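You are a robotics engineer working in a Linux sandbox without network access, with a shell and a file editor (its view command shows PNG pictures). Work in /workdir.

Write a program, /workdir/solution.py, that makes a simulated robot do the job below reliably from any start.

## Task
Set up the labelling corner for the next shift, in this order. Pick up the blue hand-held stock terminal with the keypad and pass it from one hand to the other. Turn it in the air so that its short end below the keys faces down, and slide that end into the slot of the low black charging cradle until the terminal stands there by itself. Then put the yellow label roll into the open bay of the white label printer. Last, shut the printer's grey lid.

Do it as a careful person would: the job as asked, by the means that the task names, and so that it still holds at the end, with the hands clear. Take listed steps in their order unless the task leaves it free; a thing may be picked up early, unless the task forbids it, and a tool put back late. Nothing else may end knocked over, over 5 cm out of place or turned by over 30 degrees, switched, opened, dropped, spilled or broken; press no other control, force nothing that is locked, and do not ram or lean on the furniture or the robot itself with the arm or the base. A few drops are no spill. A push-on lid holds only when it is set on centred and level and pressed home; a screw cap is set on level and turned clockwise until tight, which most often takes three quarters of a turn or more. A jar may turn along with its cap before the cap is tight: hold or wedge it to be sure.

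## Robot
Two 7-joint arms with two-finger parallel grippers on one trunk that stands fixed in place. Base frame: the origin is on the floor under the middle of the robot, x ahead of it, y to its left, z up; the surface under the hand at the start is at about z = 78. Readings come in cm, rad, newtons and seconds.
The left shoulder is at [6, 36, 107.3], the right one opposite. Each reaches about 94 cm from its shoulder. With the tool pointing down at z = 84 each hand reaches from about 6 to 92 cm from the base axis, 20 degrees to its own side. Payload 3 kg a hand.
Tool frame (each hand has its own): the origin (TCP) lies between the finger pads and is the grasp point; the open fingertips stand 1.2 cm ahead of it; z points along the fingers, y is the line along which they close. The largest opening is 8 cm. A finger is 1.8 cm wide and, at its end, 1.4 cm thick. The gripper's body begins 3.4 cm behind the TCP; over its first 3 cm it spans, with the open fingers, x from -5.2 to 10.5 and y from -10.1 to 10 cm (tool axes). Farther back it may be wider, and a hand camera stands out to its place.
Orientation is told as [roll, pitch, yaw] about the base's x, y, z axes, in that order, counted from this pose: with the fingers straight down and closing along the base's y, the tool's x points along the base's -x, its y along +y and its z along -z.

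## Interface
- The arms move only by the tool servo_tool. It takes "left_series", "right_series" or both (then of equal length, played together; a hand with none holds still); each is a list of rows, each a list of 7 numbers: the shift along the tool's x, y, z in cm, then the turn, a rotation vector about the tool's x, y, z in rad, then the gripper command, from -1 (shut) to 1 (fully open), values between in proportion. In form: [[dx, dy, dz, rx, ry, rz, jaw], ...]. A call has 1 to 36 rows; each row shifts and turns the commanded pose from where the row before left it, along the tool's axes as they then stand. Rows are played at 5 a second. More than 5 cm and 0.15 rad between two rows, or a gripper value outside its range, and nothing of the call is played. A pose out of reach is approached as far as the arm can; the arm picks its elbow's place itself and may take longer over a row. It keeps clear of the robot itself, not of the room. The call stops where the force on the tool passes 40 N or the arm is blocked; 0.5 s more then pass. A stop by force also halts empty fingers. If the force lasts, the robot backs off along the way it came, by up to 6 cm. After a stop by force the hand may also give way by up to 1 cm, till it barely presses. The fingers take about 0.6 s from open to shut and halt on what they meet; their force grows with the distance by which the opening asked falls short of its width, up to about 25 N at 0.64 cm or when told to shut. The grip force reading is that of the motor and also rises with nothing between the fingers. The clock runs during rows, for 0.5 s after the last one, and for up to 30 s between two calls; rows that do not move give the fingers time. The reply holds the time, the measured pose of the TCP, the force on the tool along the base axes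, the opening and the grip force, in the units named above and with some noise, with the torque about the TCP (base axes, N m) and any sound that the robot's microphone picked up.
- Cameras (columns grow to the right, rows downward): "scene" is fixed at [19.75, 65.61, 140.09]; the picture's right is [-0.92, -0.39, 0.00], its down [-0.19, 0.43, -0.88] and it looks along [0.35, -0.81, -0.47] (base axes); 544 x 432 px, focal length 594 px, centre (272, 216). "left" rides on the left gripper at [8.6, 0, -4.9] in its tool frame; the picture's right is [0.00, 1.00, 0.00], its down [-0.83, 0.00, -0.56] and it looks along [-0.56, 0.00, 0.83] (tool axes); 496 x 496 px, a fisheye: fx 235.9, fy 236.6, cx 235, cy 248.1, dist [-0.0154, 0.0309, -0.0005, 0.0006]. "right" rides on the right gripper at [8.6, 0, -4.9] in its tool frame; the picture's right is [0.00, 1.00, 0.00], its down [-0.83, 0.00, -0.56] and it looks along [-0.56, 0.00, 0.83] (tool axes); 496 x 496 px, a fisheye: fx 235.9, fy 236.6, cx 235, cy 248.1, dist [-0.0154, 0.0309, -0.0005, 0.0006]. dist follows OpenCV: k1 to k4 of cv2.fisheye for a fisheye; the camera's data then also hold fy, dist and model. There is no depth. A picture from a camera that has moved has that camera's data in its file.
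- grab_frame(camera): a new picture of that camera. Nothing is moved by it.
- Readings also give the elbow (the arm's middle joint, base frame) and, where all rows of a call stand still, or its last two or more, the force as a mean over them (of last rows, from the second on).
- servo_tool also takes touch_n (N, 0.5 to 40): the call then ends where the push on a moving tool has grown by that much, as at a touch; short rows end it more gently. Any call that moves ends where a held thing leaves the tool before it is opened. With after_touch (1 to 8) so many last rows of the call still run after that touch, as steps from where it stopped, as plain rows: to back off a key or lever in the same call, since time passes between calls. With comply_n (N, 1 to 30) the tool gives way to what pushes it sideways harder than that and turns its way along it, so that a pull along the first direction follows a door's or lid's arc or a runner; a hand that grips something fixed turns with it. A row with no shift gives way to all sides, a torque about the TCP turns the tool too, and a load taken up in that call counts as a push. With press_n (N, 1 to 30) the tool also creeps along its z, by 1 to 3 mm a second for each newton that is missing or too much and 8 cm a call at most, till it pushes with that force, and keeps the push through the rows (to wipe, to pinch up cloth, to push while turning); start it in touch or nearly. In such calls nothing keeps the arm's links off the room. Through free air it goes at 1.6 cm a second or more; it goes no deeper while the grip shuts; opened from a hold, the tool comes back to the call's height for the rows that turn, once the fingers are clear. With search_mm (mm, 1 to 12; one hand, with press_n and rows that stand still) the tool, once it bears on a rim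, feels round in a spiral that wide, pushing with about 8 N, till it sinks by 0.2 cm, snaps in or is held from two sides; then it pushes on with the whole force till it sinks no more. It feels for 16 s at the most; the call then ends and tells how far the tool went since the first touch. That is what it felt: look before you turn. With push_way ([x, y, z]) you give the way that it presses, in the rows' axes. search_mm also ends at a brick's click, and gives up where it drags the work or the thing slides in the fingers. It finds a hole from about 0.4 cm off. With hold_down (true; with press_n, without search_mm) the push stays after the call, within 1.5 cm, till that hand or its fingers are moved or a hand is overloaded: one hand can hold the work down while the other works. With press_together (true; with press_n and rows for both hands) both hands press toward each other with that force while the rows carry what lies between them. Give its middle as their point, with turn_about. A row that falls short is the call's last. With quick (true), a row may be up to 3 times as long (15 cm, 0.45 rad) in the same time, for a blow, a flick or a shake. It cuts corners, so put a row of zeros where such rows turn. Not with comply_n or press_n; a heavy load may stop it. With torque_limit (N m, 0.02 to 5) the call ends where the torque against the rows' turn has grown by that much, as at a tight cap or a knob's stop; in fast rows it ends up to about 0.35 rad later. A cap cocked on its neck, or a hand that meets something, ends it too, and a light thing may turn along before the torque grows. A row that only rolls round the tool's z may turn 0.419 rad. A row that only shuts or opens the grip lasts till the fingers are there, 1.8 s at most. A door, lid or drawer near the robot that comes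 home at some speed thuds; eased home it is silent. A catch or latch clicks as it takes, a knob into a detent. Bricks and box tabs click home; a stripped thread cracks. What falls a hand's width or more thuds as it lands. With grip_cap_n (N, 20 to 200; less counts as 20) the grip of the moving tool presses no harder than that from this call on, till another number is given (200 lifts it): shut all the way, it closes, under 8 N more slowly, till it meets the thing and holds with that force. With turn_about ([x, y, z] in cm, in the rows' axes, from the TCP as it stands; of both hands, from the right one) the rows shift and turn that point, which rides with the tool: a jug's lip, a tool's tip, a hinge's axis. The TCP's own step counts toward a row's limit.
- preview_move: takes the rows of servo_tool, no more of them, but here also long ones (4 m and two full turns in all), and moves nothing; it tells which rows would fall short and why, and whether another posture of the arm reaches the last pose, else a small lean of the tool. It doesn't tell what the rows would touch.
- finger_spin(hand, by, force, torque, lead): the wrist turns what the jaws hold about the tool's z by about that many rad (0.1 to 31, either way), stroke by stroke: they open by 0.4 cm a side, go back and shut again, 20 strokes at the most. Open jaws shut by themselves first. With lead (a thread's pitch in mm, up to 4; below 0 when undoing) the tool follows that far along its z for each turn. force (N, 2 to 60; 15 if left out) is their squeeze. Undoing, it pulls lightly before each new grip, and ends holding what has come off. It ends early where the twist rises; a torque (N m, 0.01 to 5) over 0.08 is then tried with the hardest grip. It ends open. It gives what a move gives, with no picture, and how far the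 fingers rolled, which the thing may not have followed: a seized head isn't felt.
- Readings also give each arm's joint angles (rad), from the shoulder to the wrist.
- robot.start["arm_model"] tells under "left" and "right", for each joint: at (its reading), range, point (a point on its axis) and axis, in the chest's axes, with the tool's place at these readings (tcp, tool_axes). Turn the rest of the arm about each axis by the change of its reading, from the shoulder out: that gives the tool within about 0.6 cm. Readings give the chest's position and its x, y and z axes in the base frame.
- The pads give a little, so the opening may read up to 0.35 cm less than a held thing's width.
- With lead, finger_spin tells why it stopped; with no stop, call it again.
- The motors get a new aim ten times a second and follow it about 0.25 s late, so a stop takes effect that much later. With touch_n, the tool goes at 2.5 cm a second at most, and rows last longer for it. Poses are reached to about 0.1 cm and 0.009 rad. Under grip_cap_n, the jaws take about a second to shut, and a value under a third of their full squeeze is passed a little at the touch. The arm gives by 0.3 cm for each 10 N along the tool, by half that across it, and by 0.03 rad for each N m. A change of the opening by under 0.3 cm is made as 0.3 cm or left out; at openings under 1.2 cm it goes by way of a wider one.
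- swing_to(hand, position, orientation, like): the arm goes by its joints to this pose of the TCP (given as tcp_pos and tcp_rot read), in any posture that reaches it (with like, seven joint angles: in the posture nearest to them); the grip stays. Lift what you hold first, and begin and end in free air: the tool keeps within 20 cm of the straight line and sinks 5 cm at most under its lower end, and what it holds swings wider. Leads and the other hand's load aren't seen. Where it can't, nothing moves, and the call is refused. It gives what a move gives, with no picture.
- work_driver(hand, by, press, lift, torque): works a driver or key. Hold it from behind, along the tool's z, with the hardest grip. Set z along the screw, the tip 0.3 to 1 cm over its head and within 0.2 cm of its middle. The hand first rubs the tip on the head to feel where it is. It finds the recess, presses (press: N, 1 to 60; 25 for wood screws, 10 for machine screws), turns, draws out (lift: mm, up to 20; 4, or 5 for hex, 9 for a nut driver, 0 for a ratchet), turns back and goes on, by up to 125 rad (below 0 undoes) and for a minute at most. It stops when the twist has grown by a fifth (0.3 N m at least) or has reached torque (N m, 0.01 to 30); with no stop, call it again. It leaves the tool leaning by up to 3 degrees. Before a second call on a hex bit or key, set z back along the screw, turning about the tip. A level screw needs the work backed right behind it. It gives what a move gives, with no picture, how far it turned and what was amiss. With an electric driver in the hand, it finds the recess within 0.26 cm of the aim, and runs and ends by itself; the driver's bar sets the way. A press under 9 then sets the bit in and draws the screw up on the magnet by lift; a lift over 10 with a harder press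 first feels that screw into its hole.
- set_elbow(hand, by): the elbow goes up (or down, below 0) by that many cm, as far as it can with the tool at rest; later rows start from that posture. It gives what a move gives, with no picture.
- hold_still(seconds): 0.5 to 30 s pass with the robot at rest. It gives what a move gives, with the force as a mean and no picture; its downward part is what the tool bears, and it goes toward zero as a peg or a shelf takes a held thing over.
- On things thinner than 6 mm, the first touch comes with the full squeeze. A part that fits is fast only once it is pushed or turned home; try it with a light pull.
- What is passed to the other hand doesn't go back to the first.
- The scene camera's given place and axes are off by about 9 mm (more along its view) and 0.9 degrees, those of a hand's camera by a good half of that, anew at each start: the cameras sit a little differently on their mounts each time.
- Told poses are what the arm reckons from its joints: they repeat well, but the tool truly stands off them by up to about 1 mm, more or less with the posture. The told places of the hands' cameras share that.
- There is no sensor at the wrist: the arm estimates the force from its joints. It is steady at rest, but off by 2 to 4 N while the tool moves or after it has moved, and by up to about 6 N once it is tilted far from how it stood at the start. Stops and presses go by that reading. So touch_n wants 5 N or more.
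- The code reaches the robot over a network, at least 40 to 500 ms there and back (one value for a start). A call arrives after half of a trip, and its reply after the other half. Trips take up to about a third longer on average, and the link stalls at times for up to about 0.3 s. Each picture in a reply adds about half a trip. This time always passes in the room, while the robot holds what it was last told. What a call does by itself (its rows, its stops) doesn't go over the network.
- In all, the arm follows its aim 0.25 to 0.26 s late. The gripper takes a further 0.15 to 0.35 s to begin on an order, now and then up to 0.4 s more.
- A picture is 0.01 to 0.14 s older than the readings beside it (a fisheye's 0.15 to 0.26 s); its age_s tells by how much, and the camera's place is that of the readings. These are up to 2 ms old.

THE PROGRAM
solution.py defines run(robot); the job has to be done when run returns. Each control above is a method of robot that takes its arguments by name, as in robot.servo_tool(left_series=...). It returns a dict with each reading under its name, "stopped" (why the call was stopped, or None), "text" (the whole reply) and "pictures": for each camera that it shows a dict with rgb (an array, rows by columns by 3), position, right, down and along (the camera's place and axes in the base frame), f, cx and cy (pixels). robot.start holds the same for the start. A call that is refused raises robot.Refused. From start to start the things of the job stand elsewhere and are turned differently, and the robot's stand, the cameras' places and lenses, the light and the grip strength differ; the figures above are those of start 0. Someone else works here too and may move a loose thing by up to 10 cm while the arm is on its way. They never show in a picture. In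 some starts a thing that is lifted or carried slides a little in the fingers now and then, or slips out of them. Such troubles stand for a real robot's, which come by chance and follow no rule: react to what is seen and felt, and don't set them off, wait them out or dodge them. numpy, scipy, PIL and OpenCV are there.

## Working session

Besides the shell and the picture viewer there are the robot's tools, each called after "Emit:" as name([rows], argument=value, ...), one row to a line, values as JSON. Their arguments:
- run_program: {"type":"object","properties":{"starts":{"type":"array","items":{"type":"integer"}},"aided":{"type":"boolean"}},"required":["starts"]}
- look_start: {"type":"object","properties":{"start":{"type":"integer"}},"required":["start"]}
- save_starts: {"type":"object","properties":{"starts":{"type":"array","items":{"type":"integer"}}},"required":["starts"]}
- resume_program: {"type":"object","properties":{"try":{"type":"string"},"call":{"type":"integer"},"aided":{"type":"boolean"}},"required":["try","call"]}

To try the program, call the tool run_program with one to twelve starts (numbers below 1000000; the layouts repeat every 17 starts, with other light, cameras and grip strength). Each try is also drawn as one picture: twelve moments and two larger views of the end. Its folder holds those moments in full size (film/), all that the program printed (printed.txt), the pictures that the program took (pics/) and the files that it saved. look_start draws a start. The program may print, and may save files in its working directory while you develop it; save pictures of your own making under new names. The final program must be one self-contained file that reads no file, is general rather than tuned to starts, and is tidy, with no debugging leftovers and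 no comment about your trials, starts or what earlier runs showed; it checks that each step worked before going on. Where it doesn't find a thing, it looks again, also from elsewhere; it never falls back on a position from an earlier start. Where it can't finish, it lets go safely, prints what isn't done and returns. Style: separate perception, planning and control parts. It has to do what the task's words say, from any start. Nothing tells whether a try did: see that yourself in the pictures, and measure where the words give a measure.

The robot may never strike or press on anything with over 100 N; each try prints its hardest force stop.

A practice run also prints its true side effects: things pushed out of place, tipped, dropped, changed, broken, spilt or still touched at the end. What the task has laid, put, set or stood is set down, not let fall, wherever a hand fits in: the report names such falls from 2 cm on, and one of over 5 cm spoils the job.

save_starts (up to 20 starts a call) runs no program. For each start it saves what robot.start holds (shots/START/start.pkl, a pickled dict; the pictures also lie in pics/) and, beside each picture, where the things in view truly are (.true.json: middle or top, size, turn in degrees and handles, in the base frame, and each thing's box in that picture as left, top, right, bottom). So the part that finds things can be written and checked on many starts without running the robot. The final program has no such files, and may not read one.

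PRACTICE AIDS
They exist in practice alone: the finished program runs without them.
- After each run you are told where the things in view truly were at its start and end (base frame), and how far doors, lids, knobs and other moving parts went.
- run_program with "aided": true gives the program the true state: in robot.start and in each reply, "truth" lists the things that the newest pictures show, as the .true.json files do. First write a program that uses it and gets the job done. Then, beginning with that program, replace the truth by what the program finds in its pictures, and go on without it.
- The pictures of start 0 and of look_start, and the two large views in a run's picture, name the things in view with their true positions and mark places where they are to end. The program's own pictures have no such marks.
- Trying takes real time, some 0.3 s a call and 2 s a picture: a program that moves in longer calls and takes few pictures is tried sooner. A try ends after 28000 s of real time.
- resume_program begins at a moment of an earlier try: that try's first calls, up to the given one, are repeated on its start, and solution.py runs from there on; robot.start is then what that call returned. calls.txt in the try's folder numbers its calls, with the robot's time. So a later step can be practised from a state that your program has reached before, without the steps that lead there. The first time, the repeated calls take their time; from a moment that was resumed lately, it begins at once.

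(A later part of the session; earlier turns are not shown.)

View /workdir/pics/a.png

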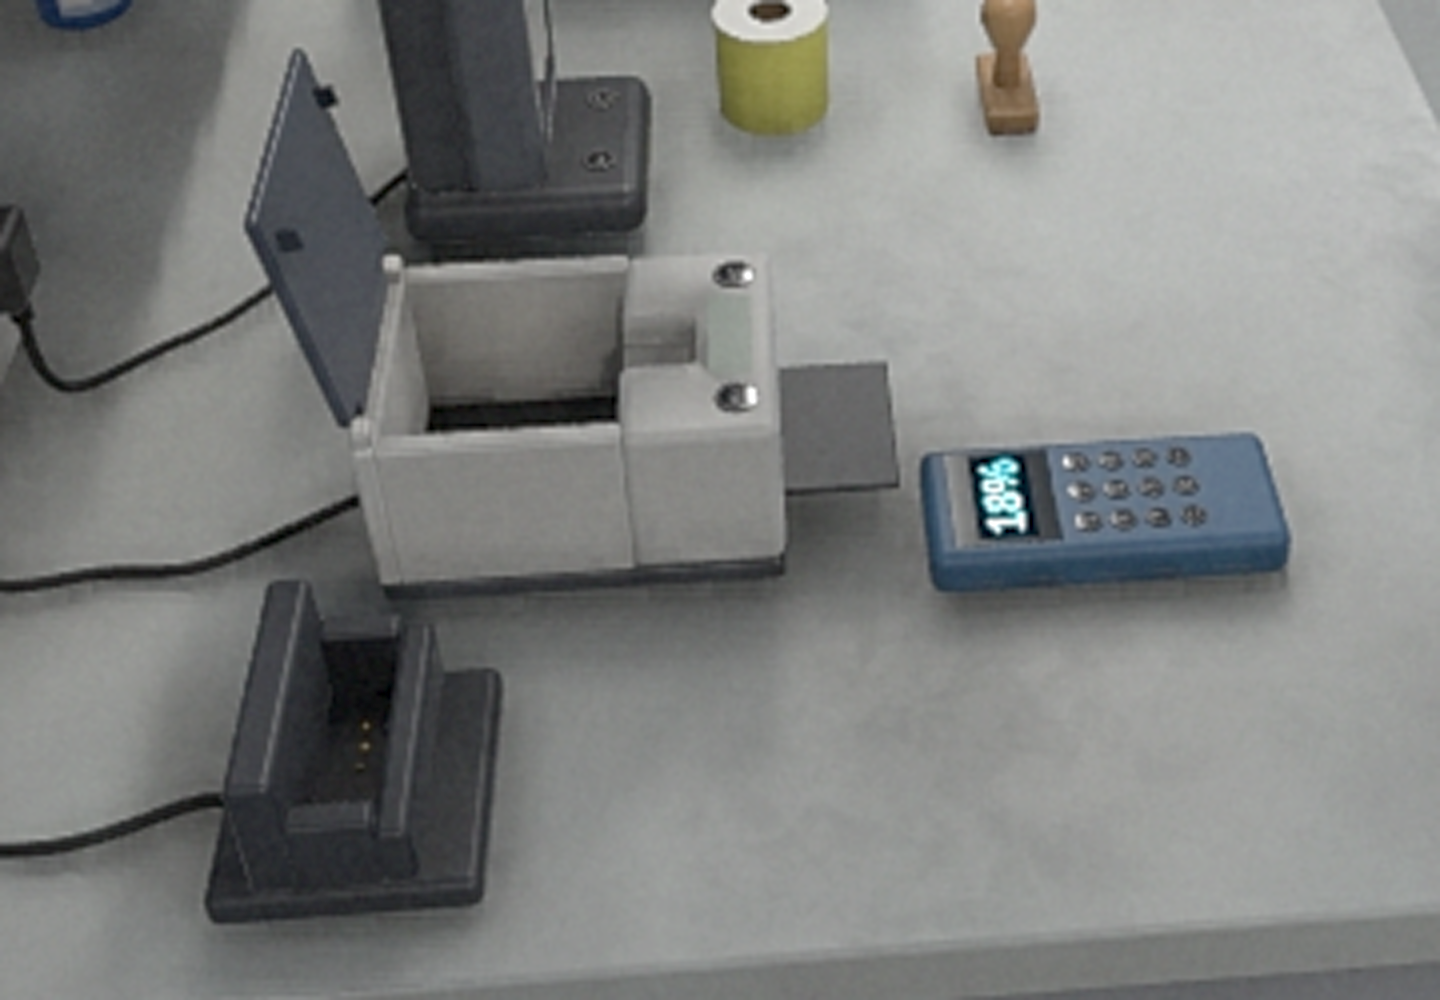

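View /workdir/pics/b.png

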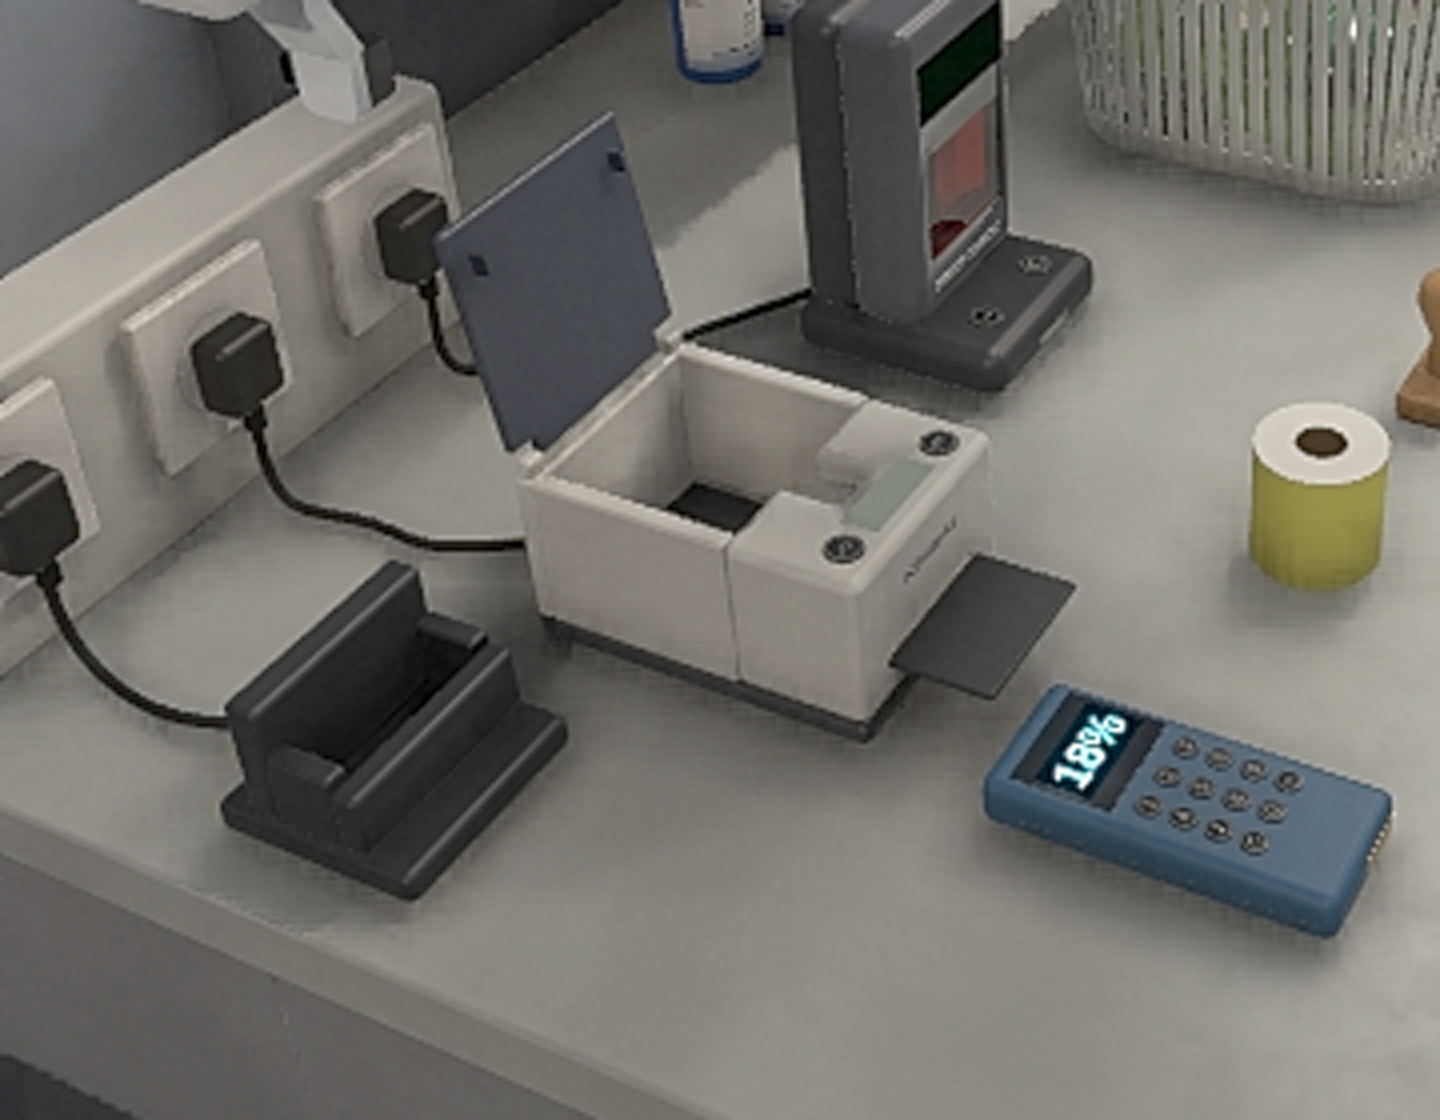

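```bash
mkdir -p /workdir/dev && cd /workdir && cat > dev/base.py <<'E'
import numpy as np, pickle
from scipy.spatial.transform import Rotation as Rot
R0=np.diag([-1.,1,-1])
def rpy(r,p,y): return Rot.from_euler('xyz',[r,p,y]).as_matrix()@R0
def D(r,p,y): return rpy(*np.radians([r,p,y]))
class Bot:
    def __init__(s,robot):
        s.r=robot; s.st=robot.start; s.jaw={h:np.clip(s.st[h+'_grip_width']/4-1,-1,1) for h in('left','right')}; s.log=[]
    def pose(s,h): return np.array(s.st[h+'_tcp_pos']),rpy(*s.st[h+'_tcp_rot'])
    def rows(s,h,p,R,n=None,step=3.0,turn=0.13,start=None):
        p0,Ra=start or s.pose(h); p=np.array(p,float)
        if R is None: R=Ra
        w=Rot.from_matrix(Ra.T@R).as_rotvec()
        n=n or max(1,int(np.ceil(max(np.linalg.norm(p-p0)/step,np.linalg.norm(w)/turn))))
        out=[];Rc=Ra
        for i in range(n):
            out.append([*(Rc.T@(p-p0)/n),*(w/n),s.jaw[h]]); Rc=Rc@Rot.from_rotvec(w/n).as_matrix()
        return [[float(v) for v in r] for r in out]
    def call(s,**kw):
        s.st=s.r.servo_tool(**kw); return s.st
    def go(s,h,p,R=None,step=3.0,turn=0.13,**kw):
        rows=s.rows(h,p,R,step=step,turn=turn)
        for i in range(0,len(rows),36):
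            r=s.call(**{h+'_series':rows[i:i+36]},**kw)
            if r['stopped']: break
        q,Q=s.pose(h)
        print(h,'go',np.round(p,2),'err',np.round(q-p,2),'rot',None if R is None else np.round(Rot.from_matrix(Q@R.T).as_rotvec(),3),r['stopped'],'F',r[h+'_force'],'w',r[h+'_grip_width'],'q',r[h+'_joint angles'],'t',r['t'])
        return r
    def grip(s,h,j,n=4,**kw):
        s.jaw[h]=j
        r=s.call(**{h+'_series':[[0,0,0,0,0,0,j]]*n},**kw)
        print(h,'grip',j,r[h+'_grip_width'],r[h+'_grasp_force'],r[h+'_force'],r[h+'_ft_torque'],r['stopped'])
        return r
    def shot(s,c,tag=''):
        r=s.r.grab_frame(camera=c)
        s.log.append(dict(cam=c,tag=tag,reply=r,st={k:v for k,v in s.st.items() if k!='pictures'}))
        return r
    def save(s): pickle.dump(s.log,open('log.pkl','wb'))
E
cat > dev/e1.py <<'E'
def run(robot):
    b=Bot(robot)
    print([m for m in dir(robot) if not m.startswith('_')])
    r=b.go('left',[50,25,115],D(0,0,0))
    print(r.keys()); print(r['text']); print({k:list(v) for k,v in r['pictures'].items()})
    r=b.shot('left'); print(r.keys()); print(r['text'])
    r=robot.preview_move(left_series=b.rows('left',[120,25,115],D(0,0,0),n=3)); print(r)
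    r=robot.preview_move(left_series=b.rows('left',[55,25,115],D(0,0,0),n=1)); print(r)
    b.go('right',[40,-35,120],D(0,0,0))
    for p,R in [([60,15,110],D(0,0,0)),([66,15,100],D(0,0,0)),([70,15,96],D(0,10,0)),([72,17,105],D(0,25,0)),([70,24,102],D(0,0,-45)),([73,28,98],D(0,0,-90)),([73,32,90],D(0,-30,-90)),([68,26,105],D(0,0,-90)),([66,10,106],D(0,15,-45)),([64,0,105],D(0,15,0)),([60,0,100],D(0,0,0)),([42,3,100],D(0,20,0)),([42,3,90],D(0,10,0)),([45,12,95],D(0,0,-70)),([45,25,115],D(0,0,0))]:
        r=b.go('left',p,R)
        if r['stopped']: break
        robot.hold_still(seconds=0.5)
        b.shot('left')
    b.shot('scene')
    b.save()
E
cat dev/base.py dev/e1.py > solution.py
```

```text
(no output)
```

Emit:
run_program(starts=[0], aided=true)

```text
start 0: the program ran to its end; ended at 51 s after 51 calls; force stops 0; side effects: none; picture: runs/002_start0/film.png
truly, at the start (base frame, cm): stock terminal middle [44.8, 3.0, 79.2], turned -90.0 degrees; charging cradle well top [75.0, 15.0, 79.8], turned -90.0 degrees; label roll middle [49.5, -20.5, 81.1], turned -28.0 degrees; printer roll bay top [69.7, -1.0, 79.4], turned -90.0 degrees; printer lid middle [76.3, -1.0, 92.9], turned to 100.0 degrees (shut 0.0, open 100.0); printer power key middle [60.2, 3.0, 87.0], slid to -0.0 (shut 0.0, open 0.2); rubber stamp middle [45.0, -30.0, 81.9], turned -90.0 degrees; print key middle [60.2, -5.0, 87.0], slid to -0.0 (shut 0.0, open 0.2); charging cradle middle [75.0, 15.0, 81.8], turned -90.0 degrees; price checker middle [71.0, -25.0, 88.0], turned -90.0 degrees; kids wash bottle middle [60.2, -53.9, 90.8], turned -87.0 degrees; dome cap middle [57.0, -49.3, 86.1], turned 88.0 degrees; terminal one key middle [45.6, 4.8, 80.4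], slid to -0.0 (shut 0.0, open 0.2); label printer middle [64.5, -1.0, 82.9], turned -90.0 degrees; terminal four key middle [44.1, 4.8, 80.4], slid to -0.0 (shut 0.0, open 0.2); price checker clear key middle [67.2, -27.8, 81.2], slid to -0.0 (shut 0.0, open 0.2)
truly, at the end (base frame, cm): stock terminal middle [44.8, 3.0, 79.2], turned -90.0 degrees; charging cradle well top [75.0, 15.0, 79.8], turned -90.0 degrees; label roll middle [49.5, -20.5, 81.1], turned -28.0 degrees; printer lid middle [76.3, -1.0, 92.9], turned to 100.0 degrees (shut 0.0, open 100.0); printer power key middle [60.2, 3.0, 87.0], slid to -0.0 (shut 0.0, open 0.2); kids wash bottle middle [60.2, -53.9, 90.8], turned -87.0 degrees; rubber stamp middle [45.0, -30.0, 81.9], turned -90.0 degrees; terminal one key middle [45.6, 4.8, 80.4], slid to -0.0 (shut 0.0, open 0.2); terminal four key middle [44.1, 4.8, 80.4], slid to -0.0 (shut 0.0, open 0.2); terminal seven key middle [42.6, 4.8, 80.4], slid to -0.0 (shut 0.0, open 0.2); terminal clear key middle [41.1, 4.8, 80.4], slid to -0.0 (shut 0.0, open 0.2); dome cap middle [57.0, -49.3, 86.1], turned 88.0 degrees; terminal two key middle [45.6, 3.0, 80.4], slid to -0.0 (shut 0.0, open 0.2); terminal five key middle [44.1, 3.0, 80.4], slid to -0.0 (shut 0.0, open 0.2); terminal eight key middle [42.6, 3.0, 80.4], slid to -0.0 (shut 0.0, open 0.2); terminal zero key middle [41.1, 3.0, 80.4], slid to -0.0 (shut 0.0, open 0.2)
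truly, parts that move: printer lid turns from 0 (shut) to 100 (open) degrees: 100 at the start, 100 to 100 on the way, 100 at the end; printer power key slides from 0 (shut) to 2 (open) mm: -0 at the start, -0 to -0 on the way, -0 at the end; print key slides from 0 (shut) to 2 (open) mm: -0 at the start, -0 to -0 on the way, -0 at the end; terminal one key slides from 0 (shut) to 2 (open) mm: -0 at the start, -0 to -0 on the way, -0 at the end; terminal four key slides from 0 (shut) to 2 (open) mm: -0 at the start, -0 to -0 on the way, -0 at the end; price checker clear key slides from 0 (shut) to 2 (open) mm: -0 at the start, -0 to -0 on the way, -0 at the end; terminal seven key slides from 0 (shut) to 2 (open) mm: -0 at the start, -0 to -0 on the way, -0 at the end; terminal clear key slides from 0 (shut) to 2 (open) mm: -0 at the start, -0 to -0 on the way, -0 at the end
-0.7, -0.6] w 7.99 q [0.047, -0.693, -0.012, 2.377, -0.009, 1.456, 0.038] t 3.6
left go [ 60  15 110] err [-0.04  0.1   0.14] rot [-0.002 -0.003 -0.   ] None F [-0.6, -0.1, -0.7] w 7.99 q [0.194, 0.072, 0.182, 1.904, -0.014, 1.164, 0.379] t 6.1
left go [ 66  15 100] err [ 0.04  0.01 -0.04] rot [0. 0. 0.] None F [0.8, 0.3, -0.1] w 7.99 q [0.19, 0.333, 0.161, 1.812, -0.061, 1.0, 0.377] t 9.3
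left go [70 15 96] err [-0.05 -0.01 -0.05] rot [ 0.003 -0.001 -0.003] None F [-0.3, 0.9, 0.2] w 7.99 q [0.183, 0.593, 0.155, 1.482, -0.038, 1.237, 0.333] t 11.5
left go [ 72  17 105] err [ 0.03 -0.01 -0.01] rot [-0.    -0.003 -0.002] None F [1.1, 0.9, 0.1] w 7.99 q [0.194, 0.998, 0.152, 0.534, -0.003, 2.028, 0.302] t 14.3
left go [ 70  24 102] err [-0.1  -0.11  0.1 ] rot [-0.002  0.002  0.003] None F [0.8, -0.4, -0.4] w 7.99 q [-0.023, 0.361, 0.237, 1.721, -0.093, 1.073, -0.538] t 17.5
left go [73 28 98] err [ 0.04  0.04 -0.1 ] rot [ 0.003  0.002 -0.007] None F [0.0, -0.6, 0.3] w 7.99 q [-0.147, 0.492, 0.314, 1.646, -0.175, 1.033, -1.356] t 20.5
left go [73 32 90] err [0.   0.02 0.08] rot [-0.001 -0.003  0.006] None F [0.3, 2.7, -0.2] w 7.99 q [-0.483, 0.66, 0.51, 1.714, 0.288, 0.883, -1.819] t 23.3
left go [ 68  26 105] err [ 0.08 -0.08 -0.06] rot [-0.002  0.004  0.002] None F [0.3, 0.3, 0.7] w 7.99 q [-0.208, 0.283, 0.407, 1.777, -0.12, 1.11, -1.332] t 26.9
left go [ 66  10 106] err [0.01 0.11 0.04] rot [-0.001 -0.004 -0.001] None F [-0.3, 0.5, 0.3] w 7.99 q [0.18, 0.531, 0.347, 1.34, -0.246, 1.55, -0.246] t 30.8
left go [ 64   0 105] err [-0.04  0.01 -0.1 ] rot [0.007 0.002 0.   ] None F [0.7, 1.0, 0.2] w 7.99 q [0.325, 0.639, 0.291, 1.192, -0.035, 1.557, 0.585] t 34.0
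left go [ 60   0 100] err [ 0.05 -0.06  0.04] rot [-0.007  0.007 -0.002] None F [1.0, 1.7, 0.7] w 7.99 q [0.337, 0.386, 0.283, 1.747, -0.112, 1.028, 0.656] t 37.0
left go [ 42   3 100] err [-0.05 -0.09 -0.09] rot [ 0.002 -0.005  0.003] None F [-0.1, 1.3, -0.5] w 7.99 q [0.309, 0.063, 0.365, 2.155, 0.202, 1.206, 0.579] t 40.1
left go [42  3 90] err [-0.04  0.03 -0.03] rot [ 0.002  0.005 -0.   ] None F [0.3, -0.3, 0.6] w 7.99 q [0.347, 0.169, 0.365, 2.335, 0.079, 0.787, 0.653] t 42.5
left go [45 12 95] err [ 0.07  0.   -0.02] rot [-0.005 -0.006 -0.002] None F [-0.3, 0.4, 0.0] w 7.99 q [0.243, -0.086, 0.309, 2.515, 0.042, 0.702, -0.703] t 46.4
left go [ 45  25 115] err [-0.07 -0.1   0.1 ] rot [ 0.002 -0.001  0.004] None F [0.4, 0.7, -0.4] w 7.99 q [-0.042, -0.508, 0.269, 2.351, 0.133, 1.283, 0.161] t 50.1
```

```bash
cd /workdir; ls -R runs | head -60; head -c 5000 runs/002_start0/printed.txt; head -20 runs/002_start0/calls.txt
```

```text
runs:
002_start0

runs/002_start0:
calls.txt
film
film.png
log.pkl
pics
printed.txt
solution.py

runs/002_start0/film:
00_0s.png
01_6s.png
02_12s.png
03_17s.png
04_23s.png
05_31s.png
06_31s.png
07_37s.png
08_43s.png
09_50s.png
10_51s.png
11_51s.png

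runs/002_start0/pics:
000_left.json
000_left.png
000_right.json
000_right.png
000_scene.json
000_scene.png
002_left.json
002_left.png
009_left.json
009_left.png
012_left.json
012_left.png
016_left.json
016_left.png
019_left.json
019_left.png
023_left.json
023_left.png
026_left.json
026_left.png
030_left.json
030_left.png
033_left.json
033_left.png
037_left.json
037_left.png
040_left.json
040_left.png
044_left.json
044_left.png
047_left.json
047_left.png
051_left.json
['Refused', 'start']
left go [ 50  25 115] err [-0.02  0.05  0.01] rot [0. 0. 0.] None F [0.2, 0.3, -0.6] w 7.99 q [0.141, -0.333, 0.093, 2.222, 0.031, 1.253, 0.216] t 1.3
dict_keys(['stopped', 'text', 't', 'left_tcp_pos', 'left_tcp_rot', 'left_force', 'left_ft_torque', 'left_grip_width', 'left_grasp_force', 'left_joint angles', 'left_elbow', 'right_tcp_pos', 'right_tcp_rot', 'right_force', 'right_ft_torque', 'right_grip_width', 'right_grasp_force', 'right_joint angles', 'right_elbow', "left joints allow a turn about the tool's z of", 'chest position', 'chest axes', 'truth', 'pictures'])
t: 1.3
left_tcp_pos: [49.98, 25.05, 115.01]
left_tcp_rot: [0.0, 0.0, 0.0]
left_force: [0.2, 0.3, -0.6]
left_ft_torque: [0.0, 0.03, 0.1]
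left_grip_width: 7.99
left_grasp_force: 0.0
left_joint angles: [0.141, -0.333, 0.093, 2.222, 0.031, 1.253, 0.216]
left_elbow: [3.3, 35.59, 139.8]
right_tcp_pos: [47.21, -25.72, 120.49]
right_tcp_rot: [0.0, 0.0, 0.0]
right_force: [-0.4, 1.4, 0.2]
right_ft_torque: [-0.08, 0.01, -0.03]
right_grip_width: 7.99
right_grasp_force: 0.0
right_joint angles: [0.101, -0.429, 0.117, 2.164, 0.049, 1.405, 0.199]
right_elbow: [0.21, -35.59, 139.4]
left joints allow a turn about the tool's z of: [4.014, -1.92]
chest position: [-0.01, 0.02, 107.31]
chest axes: [[1.0, 0.0001, 0.0002], [-0.0001, 1.0, 0.0], [-0.0002, 0.0, 1.0]]
{}
dict_keys(['stopped', 'text', 'taken', 'truth', 'pictures'])
taken
{'stopped': None, 'text': 'left hand would fall short: row 2, 3 (row 2: the arm is stretched; short by 16.5 cm and 0.0 rad; no clear posture reaches the last pose from here)', 'left hand would fall short': 'row 2, 3 (row 2: the arm is stretched; short by 16.5 cm and 0.0 rad; no clear posture reaches the last pose from here)', 'truth': [{'name': 'stock terminal', 'centre': [44.8, 3.0, 79.2], 'size': [7.0, 2.4, 15.5], 'yaw': -90.0, 'tilt': 90, 'foot_top_z': [78.0, 80.4]}, {'name': 'charging cradle well', 'top': [75.0, 15.0, 79.8], 'size': [7.6, 2.9], 'yaw': -90.0}, {'name': 'label roll', 'centre': [49.5, -20.5, 81.1], 'size': [6.2, 6.2, 6.2], 'yaw': -28.0, 'tilt': 0, 'foot_top_z': [78.0, 84.2]}, {'name': 'printer lid', 'centre': [76.3, -1.0, 92.9], 'handles': [[77.2, -1.0, 98.5]], 'moves': 'turns', 'axis': [0.0, 1.0, 0.0], 'pivot': [75.3, -1.0, 87.4], 'now': 100.0, 'shut_open': [0.0, 100.0]}, {'name': 'printer power key', 'centre': [60.2, 3.0, 87.0], 'handles': [[60.2, 3.0, 87.1]], 'moves': 'slides', 'axis': [0.0, 0.0, -1.0], 'now': -0.0, 'shut_open': [0.0, 0.2]}, {'name': 'rubber stamp', 'centre': [45.0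, -30.0, 81.9], 'size': [6.2, 3.2, 7.8], 'yaw': -90.0, 'tilt': 0, 'foot_top_z': [78.0, 85.8], 'handles': [[45.0, -30.0, 84.1]]}, {'name': 'terminal one key', 'centre': [45.6, 4.8, 80.4], 'handles': [[45.6, 4.8, 80.5]], 'moves': 'slides', 'axis': [0.0, 0.0, -1.0], 'now': -0.0, 'shut_open': [0.0, 0.2]}, {'name': 'terminal four key', 'centre': [44.1, 4.8, 80.4], 'handles': [[44.1, 4.8, 80.5]], 'moves': 'slides', 'axis': [0.0, 0.0, -1.0], 'now': -0.0, 'shut_open': [0.0, 0.2]}, {'name': 'terminal seven key', 'centre': [42.6, 4.8, 80.4], 'handles': [[42.6, 4.8, 80.5]], 'moves': 'slides', 'axis': [0.0, 0.0, -1.0], 'now': -0.0, 'shut_open': [0.0, 0.2]}, {'name': 'terminal clear key', 'centre': [41.1, 4.8, 80.4], 'handles': [[41.1, 4.8, 80.5]], 'moves': 'slides', 'axis': [0.0, 0.0, -1.0], 'now': -0.0, 'shut_open': [0.0, 0.2]}, {'name': 'terminal two key', 'centre': [45.6, 3.0, 80.4], 'handles': [[45.6, 3.0, 80.5]], 'moves': 'slides', 'axis': [0.0, 0.0, -1.0], 'now': -0.0, 'shut_open': [0.0, 0.2]}, {'name': 'print key', 'centre': [60.2, -5.0, 87.0], 'handles': [[60.2, -5.0, 87.1]], 'moves': 'slides', 'axis': [0.0, 0.0, -1.0], 'now': -0.0, 'shut_open': [0.0, 0.2]}, {'name': 'terminal five key', 'centre': [44.1, 3.0, 80.4], 'handles': [[44.1, 3.0, 80.5]], 'moves': 'slides', 'axis': [0.0, 0.0, -1.0], 'now': -0.0, 'shut_open': [0.0, 0.2]}, {'name': 'terminal eight key', 'centre': [42.6, 3.0, 80.4], 'handles': [[42.6, 3.0, 80.5]], 'moves': 'slides', 'axis': [0.0, 0.0, -1.0], 'now': -0.0, 'shut_open': [0.0, 0.2]}, {'name': 'price checker', 'centre': [71.0, -25.0, 88.0], 'size': [12.0, 12.5, 20.0], 'yaw': -90.0, 'tilt': 0, 'foot_top_z': [78.0, 98.0]}, {'name': 'terminal zero key', 'centre': [41.1, 3.0, 80.4], 'handles': [[41.1, 3.0, 80.5]], 'moves': 'slides', 'axis': [0.0, 0.0, -1.0], 'now':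 -0.0, 'shut_open': [0.0, 0.2]}], 'pictures': {}}
{'stopped': None, 'text': 'every row is in reach', 'every row is in reach': '', 'truth': [{'name': 'stock terminal', 'centre': [44.8, 3.0, 79.2], 'size': [7.0, 2.4, 15.5], 'yaw': -90.0, 'tilt': 90, 'foot_top_z': [78.0, 80.4]}, {'name': 'charging cradle well', 'top': [75.0, 15.0, 79.8], 'size': [7.6, 2.9], 'yaw': -90.0}, {'name': 'label roll', 'centre': [49.5, -20.5, 81.1], 'size': [6.2, 6.2, 6.2], 'yaw': -28.0, 'tilt': 0, 'foot_top_z': [78.0, 84.2]}, {'name': 'printer lid', 'centre': [76.3, -1.0, 92.9], 'handles': [[77.2, -1.0, 98.5]], 'moves': 'turns', 'axis': [0.0, 1.0, 0.0], 'pivot': [75.3, -1.0, 87.1 1.3 s servo_tool
2 1.4 s grab_frame
3 1.4 s preview_move
4 1.5 s preview_move
5 3.6 s servo_tool
6 6.1 s servo_tool
7 7.1 s hold_still
8 7.2 s grab_frame
9 9.3 s servo_tool
10 10.3 s hold_still
11 10.4 s grab_frame
12 11.5 s servo_tool
13 12.5 s hold_still
14 12.6 s grab_frame
15 14.3 s servo_tool
16 15.3 s hold_still
17 15.4 s grab_frame
18 17.5 s servo_tool
19 18.5 s hold_still
20 18.6 s grab_frame
```

```bash
cd /workdir; cat > dev/mont.py <<'E'
import cv2,numpy as np,sys,glob
def mont(files,out,cols=3,size=None,g=1.3):
    ims=[]
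    for f in files:
        im=cv2.imread(f) if isinstance(f,str) else f
        im=np.clip(255*(im/255.)**(1/g),0,255).astype(np.uint8)
        im=cv2.resize(im,size or (496,496),interpolation=cv2.INTER_CUBIC)
        if isinstance(f,str): cv2.putText(im,f.split('/')[-1],(3,14),0,0.5,(0,255,255),1)
        ims.append(im)
    while len(ims)%cols: ims.append(np.zeros_like(ims[0]))
    cv2.imwrite(out,np.vstack([np.hstack(ims[i:i+cols]) for i in range(0,len(ims),cols)]))
if __name__=='__main__':
    mont(sys.argv[3:],sys.argv[1],int(sys.argv[2]))
E
python3 dev/mont.py pics/a.png 4 $(ls runs/002_start0/pics/*left.png | tail -n +2)
```

```text
(no output)
```

View /workdir/pics/a.png

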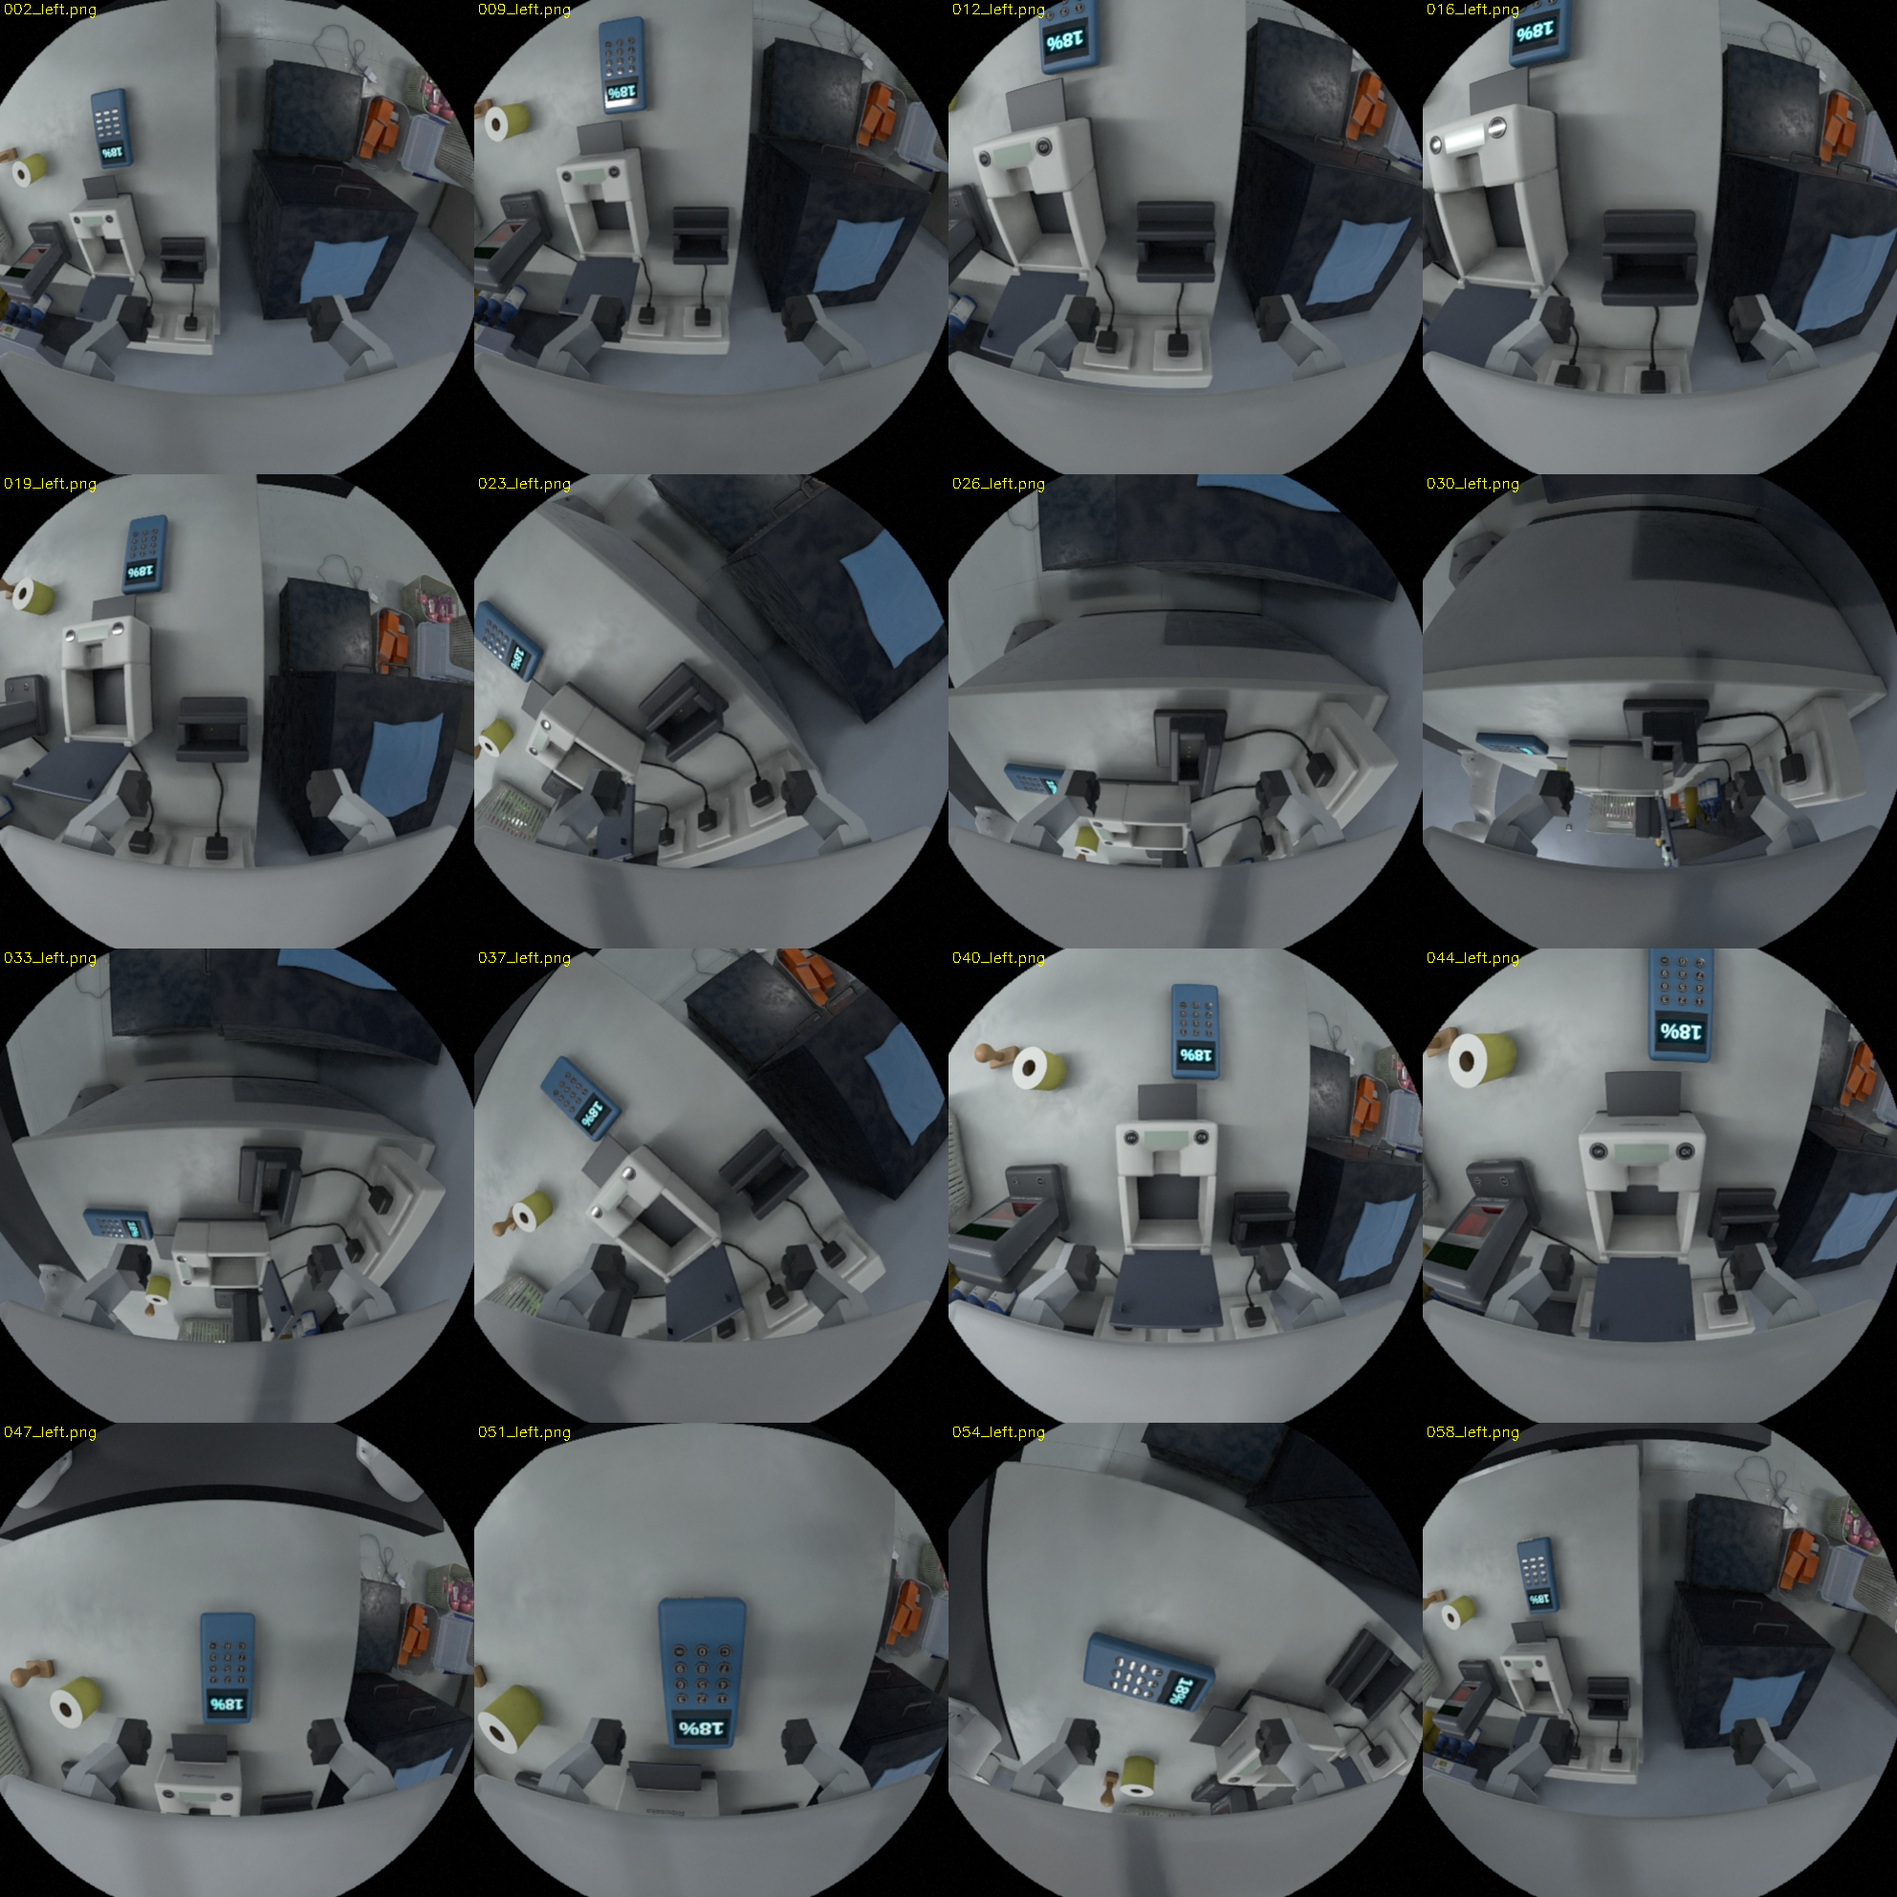

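```bash
cd /workdir; cat > dev/vis.py <<'E'
import numpy as np, cv2, pickle
from scipy.spatial.transform import Rotation as Rot
from scipy.optimize import least_squares
R0=np.diag([-1.,1,-1])
def rpy(r,p,y): return Rot.from_euler('xyz',[r,p,y]).as_matrix()@R0
def rv(w): return Rot.from_rotvec(w).as_matrix()
class View:
    def __init__(s,pic,off=None,tool=None):
        s.rgb=pic['rgb']; s.p0=np.array(pic['position'],float)
        A=np.array([pic['right'],pic['down'],pic['along']],float).T
        u,_,v=np.linalg.svd(A); s.R0=u@v
        s.f=np.array([pic['f'],pic.get('fy',pic['f'])]); s.c=np.array([pic['cx'],pic['cy']])
        s.k=np.array(pic['dist']) if pic.get('model')=='fisheye' else None
        s.tool=tool
        s.set(np.zeros(6) if off is None else off)
    def set(s,off):
        s.p=s.p0+s.R0@off[:3]; s.R=s.R0@rv(off[3:])
    def proj_cam(s,Q):
        if s.k is None: return Q[...,:2]/Q[...,2:]*s.f+s.c
        r=np.maximum(np.hypot(Q[...,0],Q[...,1]),1e-9); th=np.arctan2(r,Q[...,2]); t2=th*th
        d=th*(1+t2*(s.k[0]+t2*(s.k[1]+t2*(s.k[2]+t2*s.k[3]))))
        return Q[...,:2]*(d/r)[...,None]*s.f+s.c
    def proj(s,P): return s.proj_cam((np.asarray(P,float)-s.p)@s.R)
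    def ray_cam(s,uv):
        m=(np.asarray(uv,float)-s.c)/s.f
        if s.k is None:
            d=np.concatenate([m,np.ones(m.shape[:-1]+(1,))],-1); return d/np.linalg.norm(d,axis=-1,keepdims=True)
        d=np.maximum(np.linalg.norm(m,axis=-1),1e-9); th=d.copy()
        for _ in range(8):
            t2=th*th
            th=th-(th*(1+t2*(s.k[0]+t2*(s.k[1]+t2*(s.k[2]+t2*s.k[3]))))-d)/(1+t2*(3*s.k[0]+t2*(5*s.k[1]+t2*(7*s.k[2]+t2*9*s.k[3]))))
        return np.concatenate([m*(np.sin(th)/d)[...,None],np.cos(th)[...,None]],-1)
    def ray(s,uv): return s.ray_cam(uv)@s.R.T
    def on_z(s,uv,z):
        d=s.ray(uv); return s.p+d*((z-s.p[2])/d[...,2])[...,None]
    def warp(s,o,a,b,na,nb,img=None):
        P=np.asarray(o,float)+np.arange(na)[None,:,None]*np.asarray(a,float)+np.arange(nb)[:,None,None]*np.asarray(b,float)
        uv=s.proj(P).astype(np.float32)
        return cv2.remap(s.rgb if img is None else img,uv[...,0],uv[...,1],cv2.INTER_CUBIC)
def load(run,cam=None):
    out=[]
    for e in pickle.load(open(f'{run}/log.pkl','rb')):
        if cam and e['cam']!=cam: continue
        c=e['cam']; st=e['st']
        v=View(e['reply']['pictures'][c]); v.cam=c; v.tag=e['tag']; v.st=st; v.truth=e['reply'].get('truth')
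        out.append(v)
    return out
def hand_mask(v):
    h,w=v.rgb.shape[:2]
    uv=np.stack(np.meshgrid(np.arange(w),np.arange(h)),-1)
    d=v.ray_cam(uv)
    return ((np.linalg.norm(uv-v.c,axis=-1)<225)&(uv[...,1]<v.c[1]+45)).astype(np.uint8)
def feats(v):
    g=cv2.cvtColor(v.rgb,cv2.COLOR_RGB2GRAY)
    g=cv2.createCLAHE(2.0,(4,4)).apply(g)
    kp,de=cv2.SIFT_create(contrastThreshold=0.02,enable_precise_upscale=True).detectAndCompute(g,hand_mask(v))
    uv=np.array([k.pt for k in kp]); sz=np.array([k.size for k in kp])
    de=np.sqrt(de/de.sum(1,keepdims=True))
    return uv,sz,de
def epi(pa,da,pb,db):
    b=pb-pa; b=b/np.linalg.norm(b)
    na=np.cross(b,da); nb=np.cross(b,db)
    return (na*db).sum(-1)/np.sqrt((na*na).sum(-1)+(nb*nb).sum(-1))
def calib(views,verbose=True):
    F=[feats(v) for v in views]; pairs=[]
    for i in range(len(views)):
        for j in range(i):
            a,b=views[i],views[j]
            if np.linalg.norm(a.p-b.p)<3: continue
            S=F[i][2]@F[j][2].T; d=np.sqrt(np.maximum(2-2*S,0))
            o=np.argsort(d,1)[:,:2]; r=np.arange(len(d))
            ok=(d[r,o[:,0]]<0.8*d[r,o[:,1]])&(d.argmin(0)[o[:,0]]==r)&(F[i][1]<12)
            ua,ub=F[i][0][ok],F[j][0][o[ok,0]]
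            e=epi(a.p,a.ray(ua),b.p,b.ray(ub)); k=np.abs(e)<0.04
            if k.sum()>=6: pairs.append((a,b,a.ray_cam(ua[k]),b.ray_cam(ub[k])))
    def res(x):
        for v in views: v.set(x)
        return np.concatenate([236*epi(a.p,da@a.R.T,b.p,db@b.R.T) for a,b,da,db in pairs]+[x[:3]/0.6*0.3,x[3:]/0.012*0.3])
    x=np.zeros(6)
    for sc in (2,0.7,0.3):
        x=least_squares(res,x,loss='cauchy',f_scale=sc,x_scale=[1,1,1,.02,.02,.02]).x
    r=res(x)
    if verbose: print(len(pairs),len(r),'med',np.median(np.abs(r)),np.round(x,4),'zero',np.median(np.abs(res(np.zeros(6)))))
    res(x)
    return x
def tri(views,uvs):
    A=np.zeros((3,3));b=np.zeros(3)
    for v,u in zip(views,uvs):
        d=v.ray(np.array(u,float)); M=np.eye(3)-np.outer(d,d); A+=M; b+=M@v.p
    P=np.linalg.solve(A,b)
    return P,[np.round(np.linalg.norm(v.proj(P)-u),2) for v,u in zip(views,uvs)]
E
cat > /tmp/t.py <<'E'
import sys; sys.path.insert(0,'dev')
from vis import *
import time
V=load('runs/002_start0','left')
t=time.time()
x=calib(V); print(time.time()-t)
np.save('runs/002_start0/off_left.npy',x)
for sub in ([0,1,2,3,4,5,6,7],[8,9,10,11,12,13,14,15],[1,4,5,9,10],[1,4,8,9,10,12,14]):
    for v in V: v.set(np.zeros(6))
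    calib([V[i] for i in sub])
E
python3 /tmp/t.py
```

```text
72 1919 med 0.32204698698176515 [-0.2318  0.3078 -0.508  -0.0042 -0.0025 -0.0015] zero 0.5311798684466306
2.670851469039917
17 481 med 0.3532566091567668 [-0.3028  0.2664 -0.4755 -0.0054 -0.0007 -0.0038] zero 0.5281938197217199
20 430 med 0.3141559560990055 [-0.2486  0.3181 -0.4436 -0.0033 -0.0025 -0.0027] zero 0.622688226617302
10 343 med 0.2659970400516049 [-2.159e-01  3.657e-01 -5.875e-01 -3.300e-03 -2.700e-03  1.000e-04] zero 0.5954726586687296
19 435 med 0.3054182991962763 [-0.2215  0.3547 -0.5275 -0.003  -0.0024 -0.0013] zero 0.5468698372455314
```

```bash
cd /workdir; cat > dev/show.py <<'E'
from vis import *
def gam(im,g=1.8): return np.clip(255*(im/255.)**(1/g),0,255).astype(np.uint8)
def plane(v,axis,val,ra,rb,k=40,g=1.8,grid=True):
    """axis z: a=x,b=y(up); axis y: a=x,b=z; axis x: a=y,b=z"""
    na,nb=int((ra[1]-ra[0])*k),int((rb[1]-rb[0])*k)
    if axis=='z': o,a,b=[ra[0],rb[1],val],[1/k,0,0],[0,-1/k,0]
    if axis=='y': o,a,b=[ra[0],val,rb[1]],[1/k,0,0],[0,0,-1/k]
    if axis=='x': o,a,b=[val,ra[0],rb[1]],[0,1/k,0],[0,0,-1/k]
    im=gam(v.warp(o,a,b,na,nb),g)[...,::-1].copy()
    for i in range(int(np.ceil(ra[0])),int(ra[1])+1):
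        for j in range(int(np.ceil(rb[0])),int(rb[1])+1):
            if grid: cv2.circle(im,(int((i-ra[0])*k),int((rb[1]-j)*k)),1,(0,0,255),-1)
        cv2.putText(im,str(i),(int((i-ra[0])*k)-8,12),0,0.4,(0,255,255),1)
    for j in range(int(np.ceil(rb[0])),int(rb[1])+1): cv2.putText(im,str(j),(0,int((rb[1]-j)*k)+4),0,0.4,(0,255,255),1)
    return im
def tile(ims,cols):
    h=max(i.shape[0] for i in ims); w=max(i.shape[1] for i in ims)
    ims=[cv2.copyMakeBorder(i,0,h-i.shape[0],0,w-i.shape[1],0) for i in ims]
    while len(ims)%cols: ims.append(np.zeros_like(ims[0]))
    return np.vstack([np.hstack(ims[i:i+cols]) for i in range(0,len(ims),cols)])
E
cat > /tmp/t.py <<'E'
import sys; sys.path.insert(0,'dev')
from show import *
V=load('runs/002_start0','left'); x=np.load('runs/002_start0/off_left.npy')
for v in V: v.set(x)
for i,v in enumerate(V): print(i,np.round(v.p,1))
ims=[plane(V[7],'y',19.8,(68,82),(76,89),g=2.2),plane(V[6],'y',19.8,(68,82),(76,89),g=2.2),plane(V[5],'y',19.8,(68,82),(76,89),g=2.2),
 plane(V[4],'z',83,(68,82),(8,22),g=2.2),plane(V[3],'z',83,(68,82),(8,22),g=2.2),plane(V[6],'z',83,(68,82),(8,22),g=2.2)]
cv2.imwrite('pics/a.png',tile(ims,3))
E
python3 /tmp/t.py
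```

```text
0 [ 41.5  24.8 120.5]
1 [ 51.5  14.9 115.6]
2 [ 57.5  14.8 105.5]
3 [ 62.5  14.7 102.9]
4 [ 66.6  16.8 113.7]
5 [ 63.8  29.9 107.6]
6 [ 73.   36.7 103.5]
7 [72.8 42.2 90.6]
8 [ 67.9  34.6 110.5]
9 [ 61.1  14.8 113.6]
10 [ 57.2  -0.3 112.5]
11 [ 51.6  -0.3 105.6]
12 [ 35.8   2.7 108.1]
13 [34.6  2.8 97. ]
14 [ 42.   20.  100.5]
15 [ 36.4  24.7 120.6]
```

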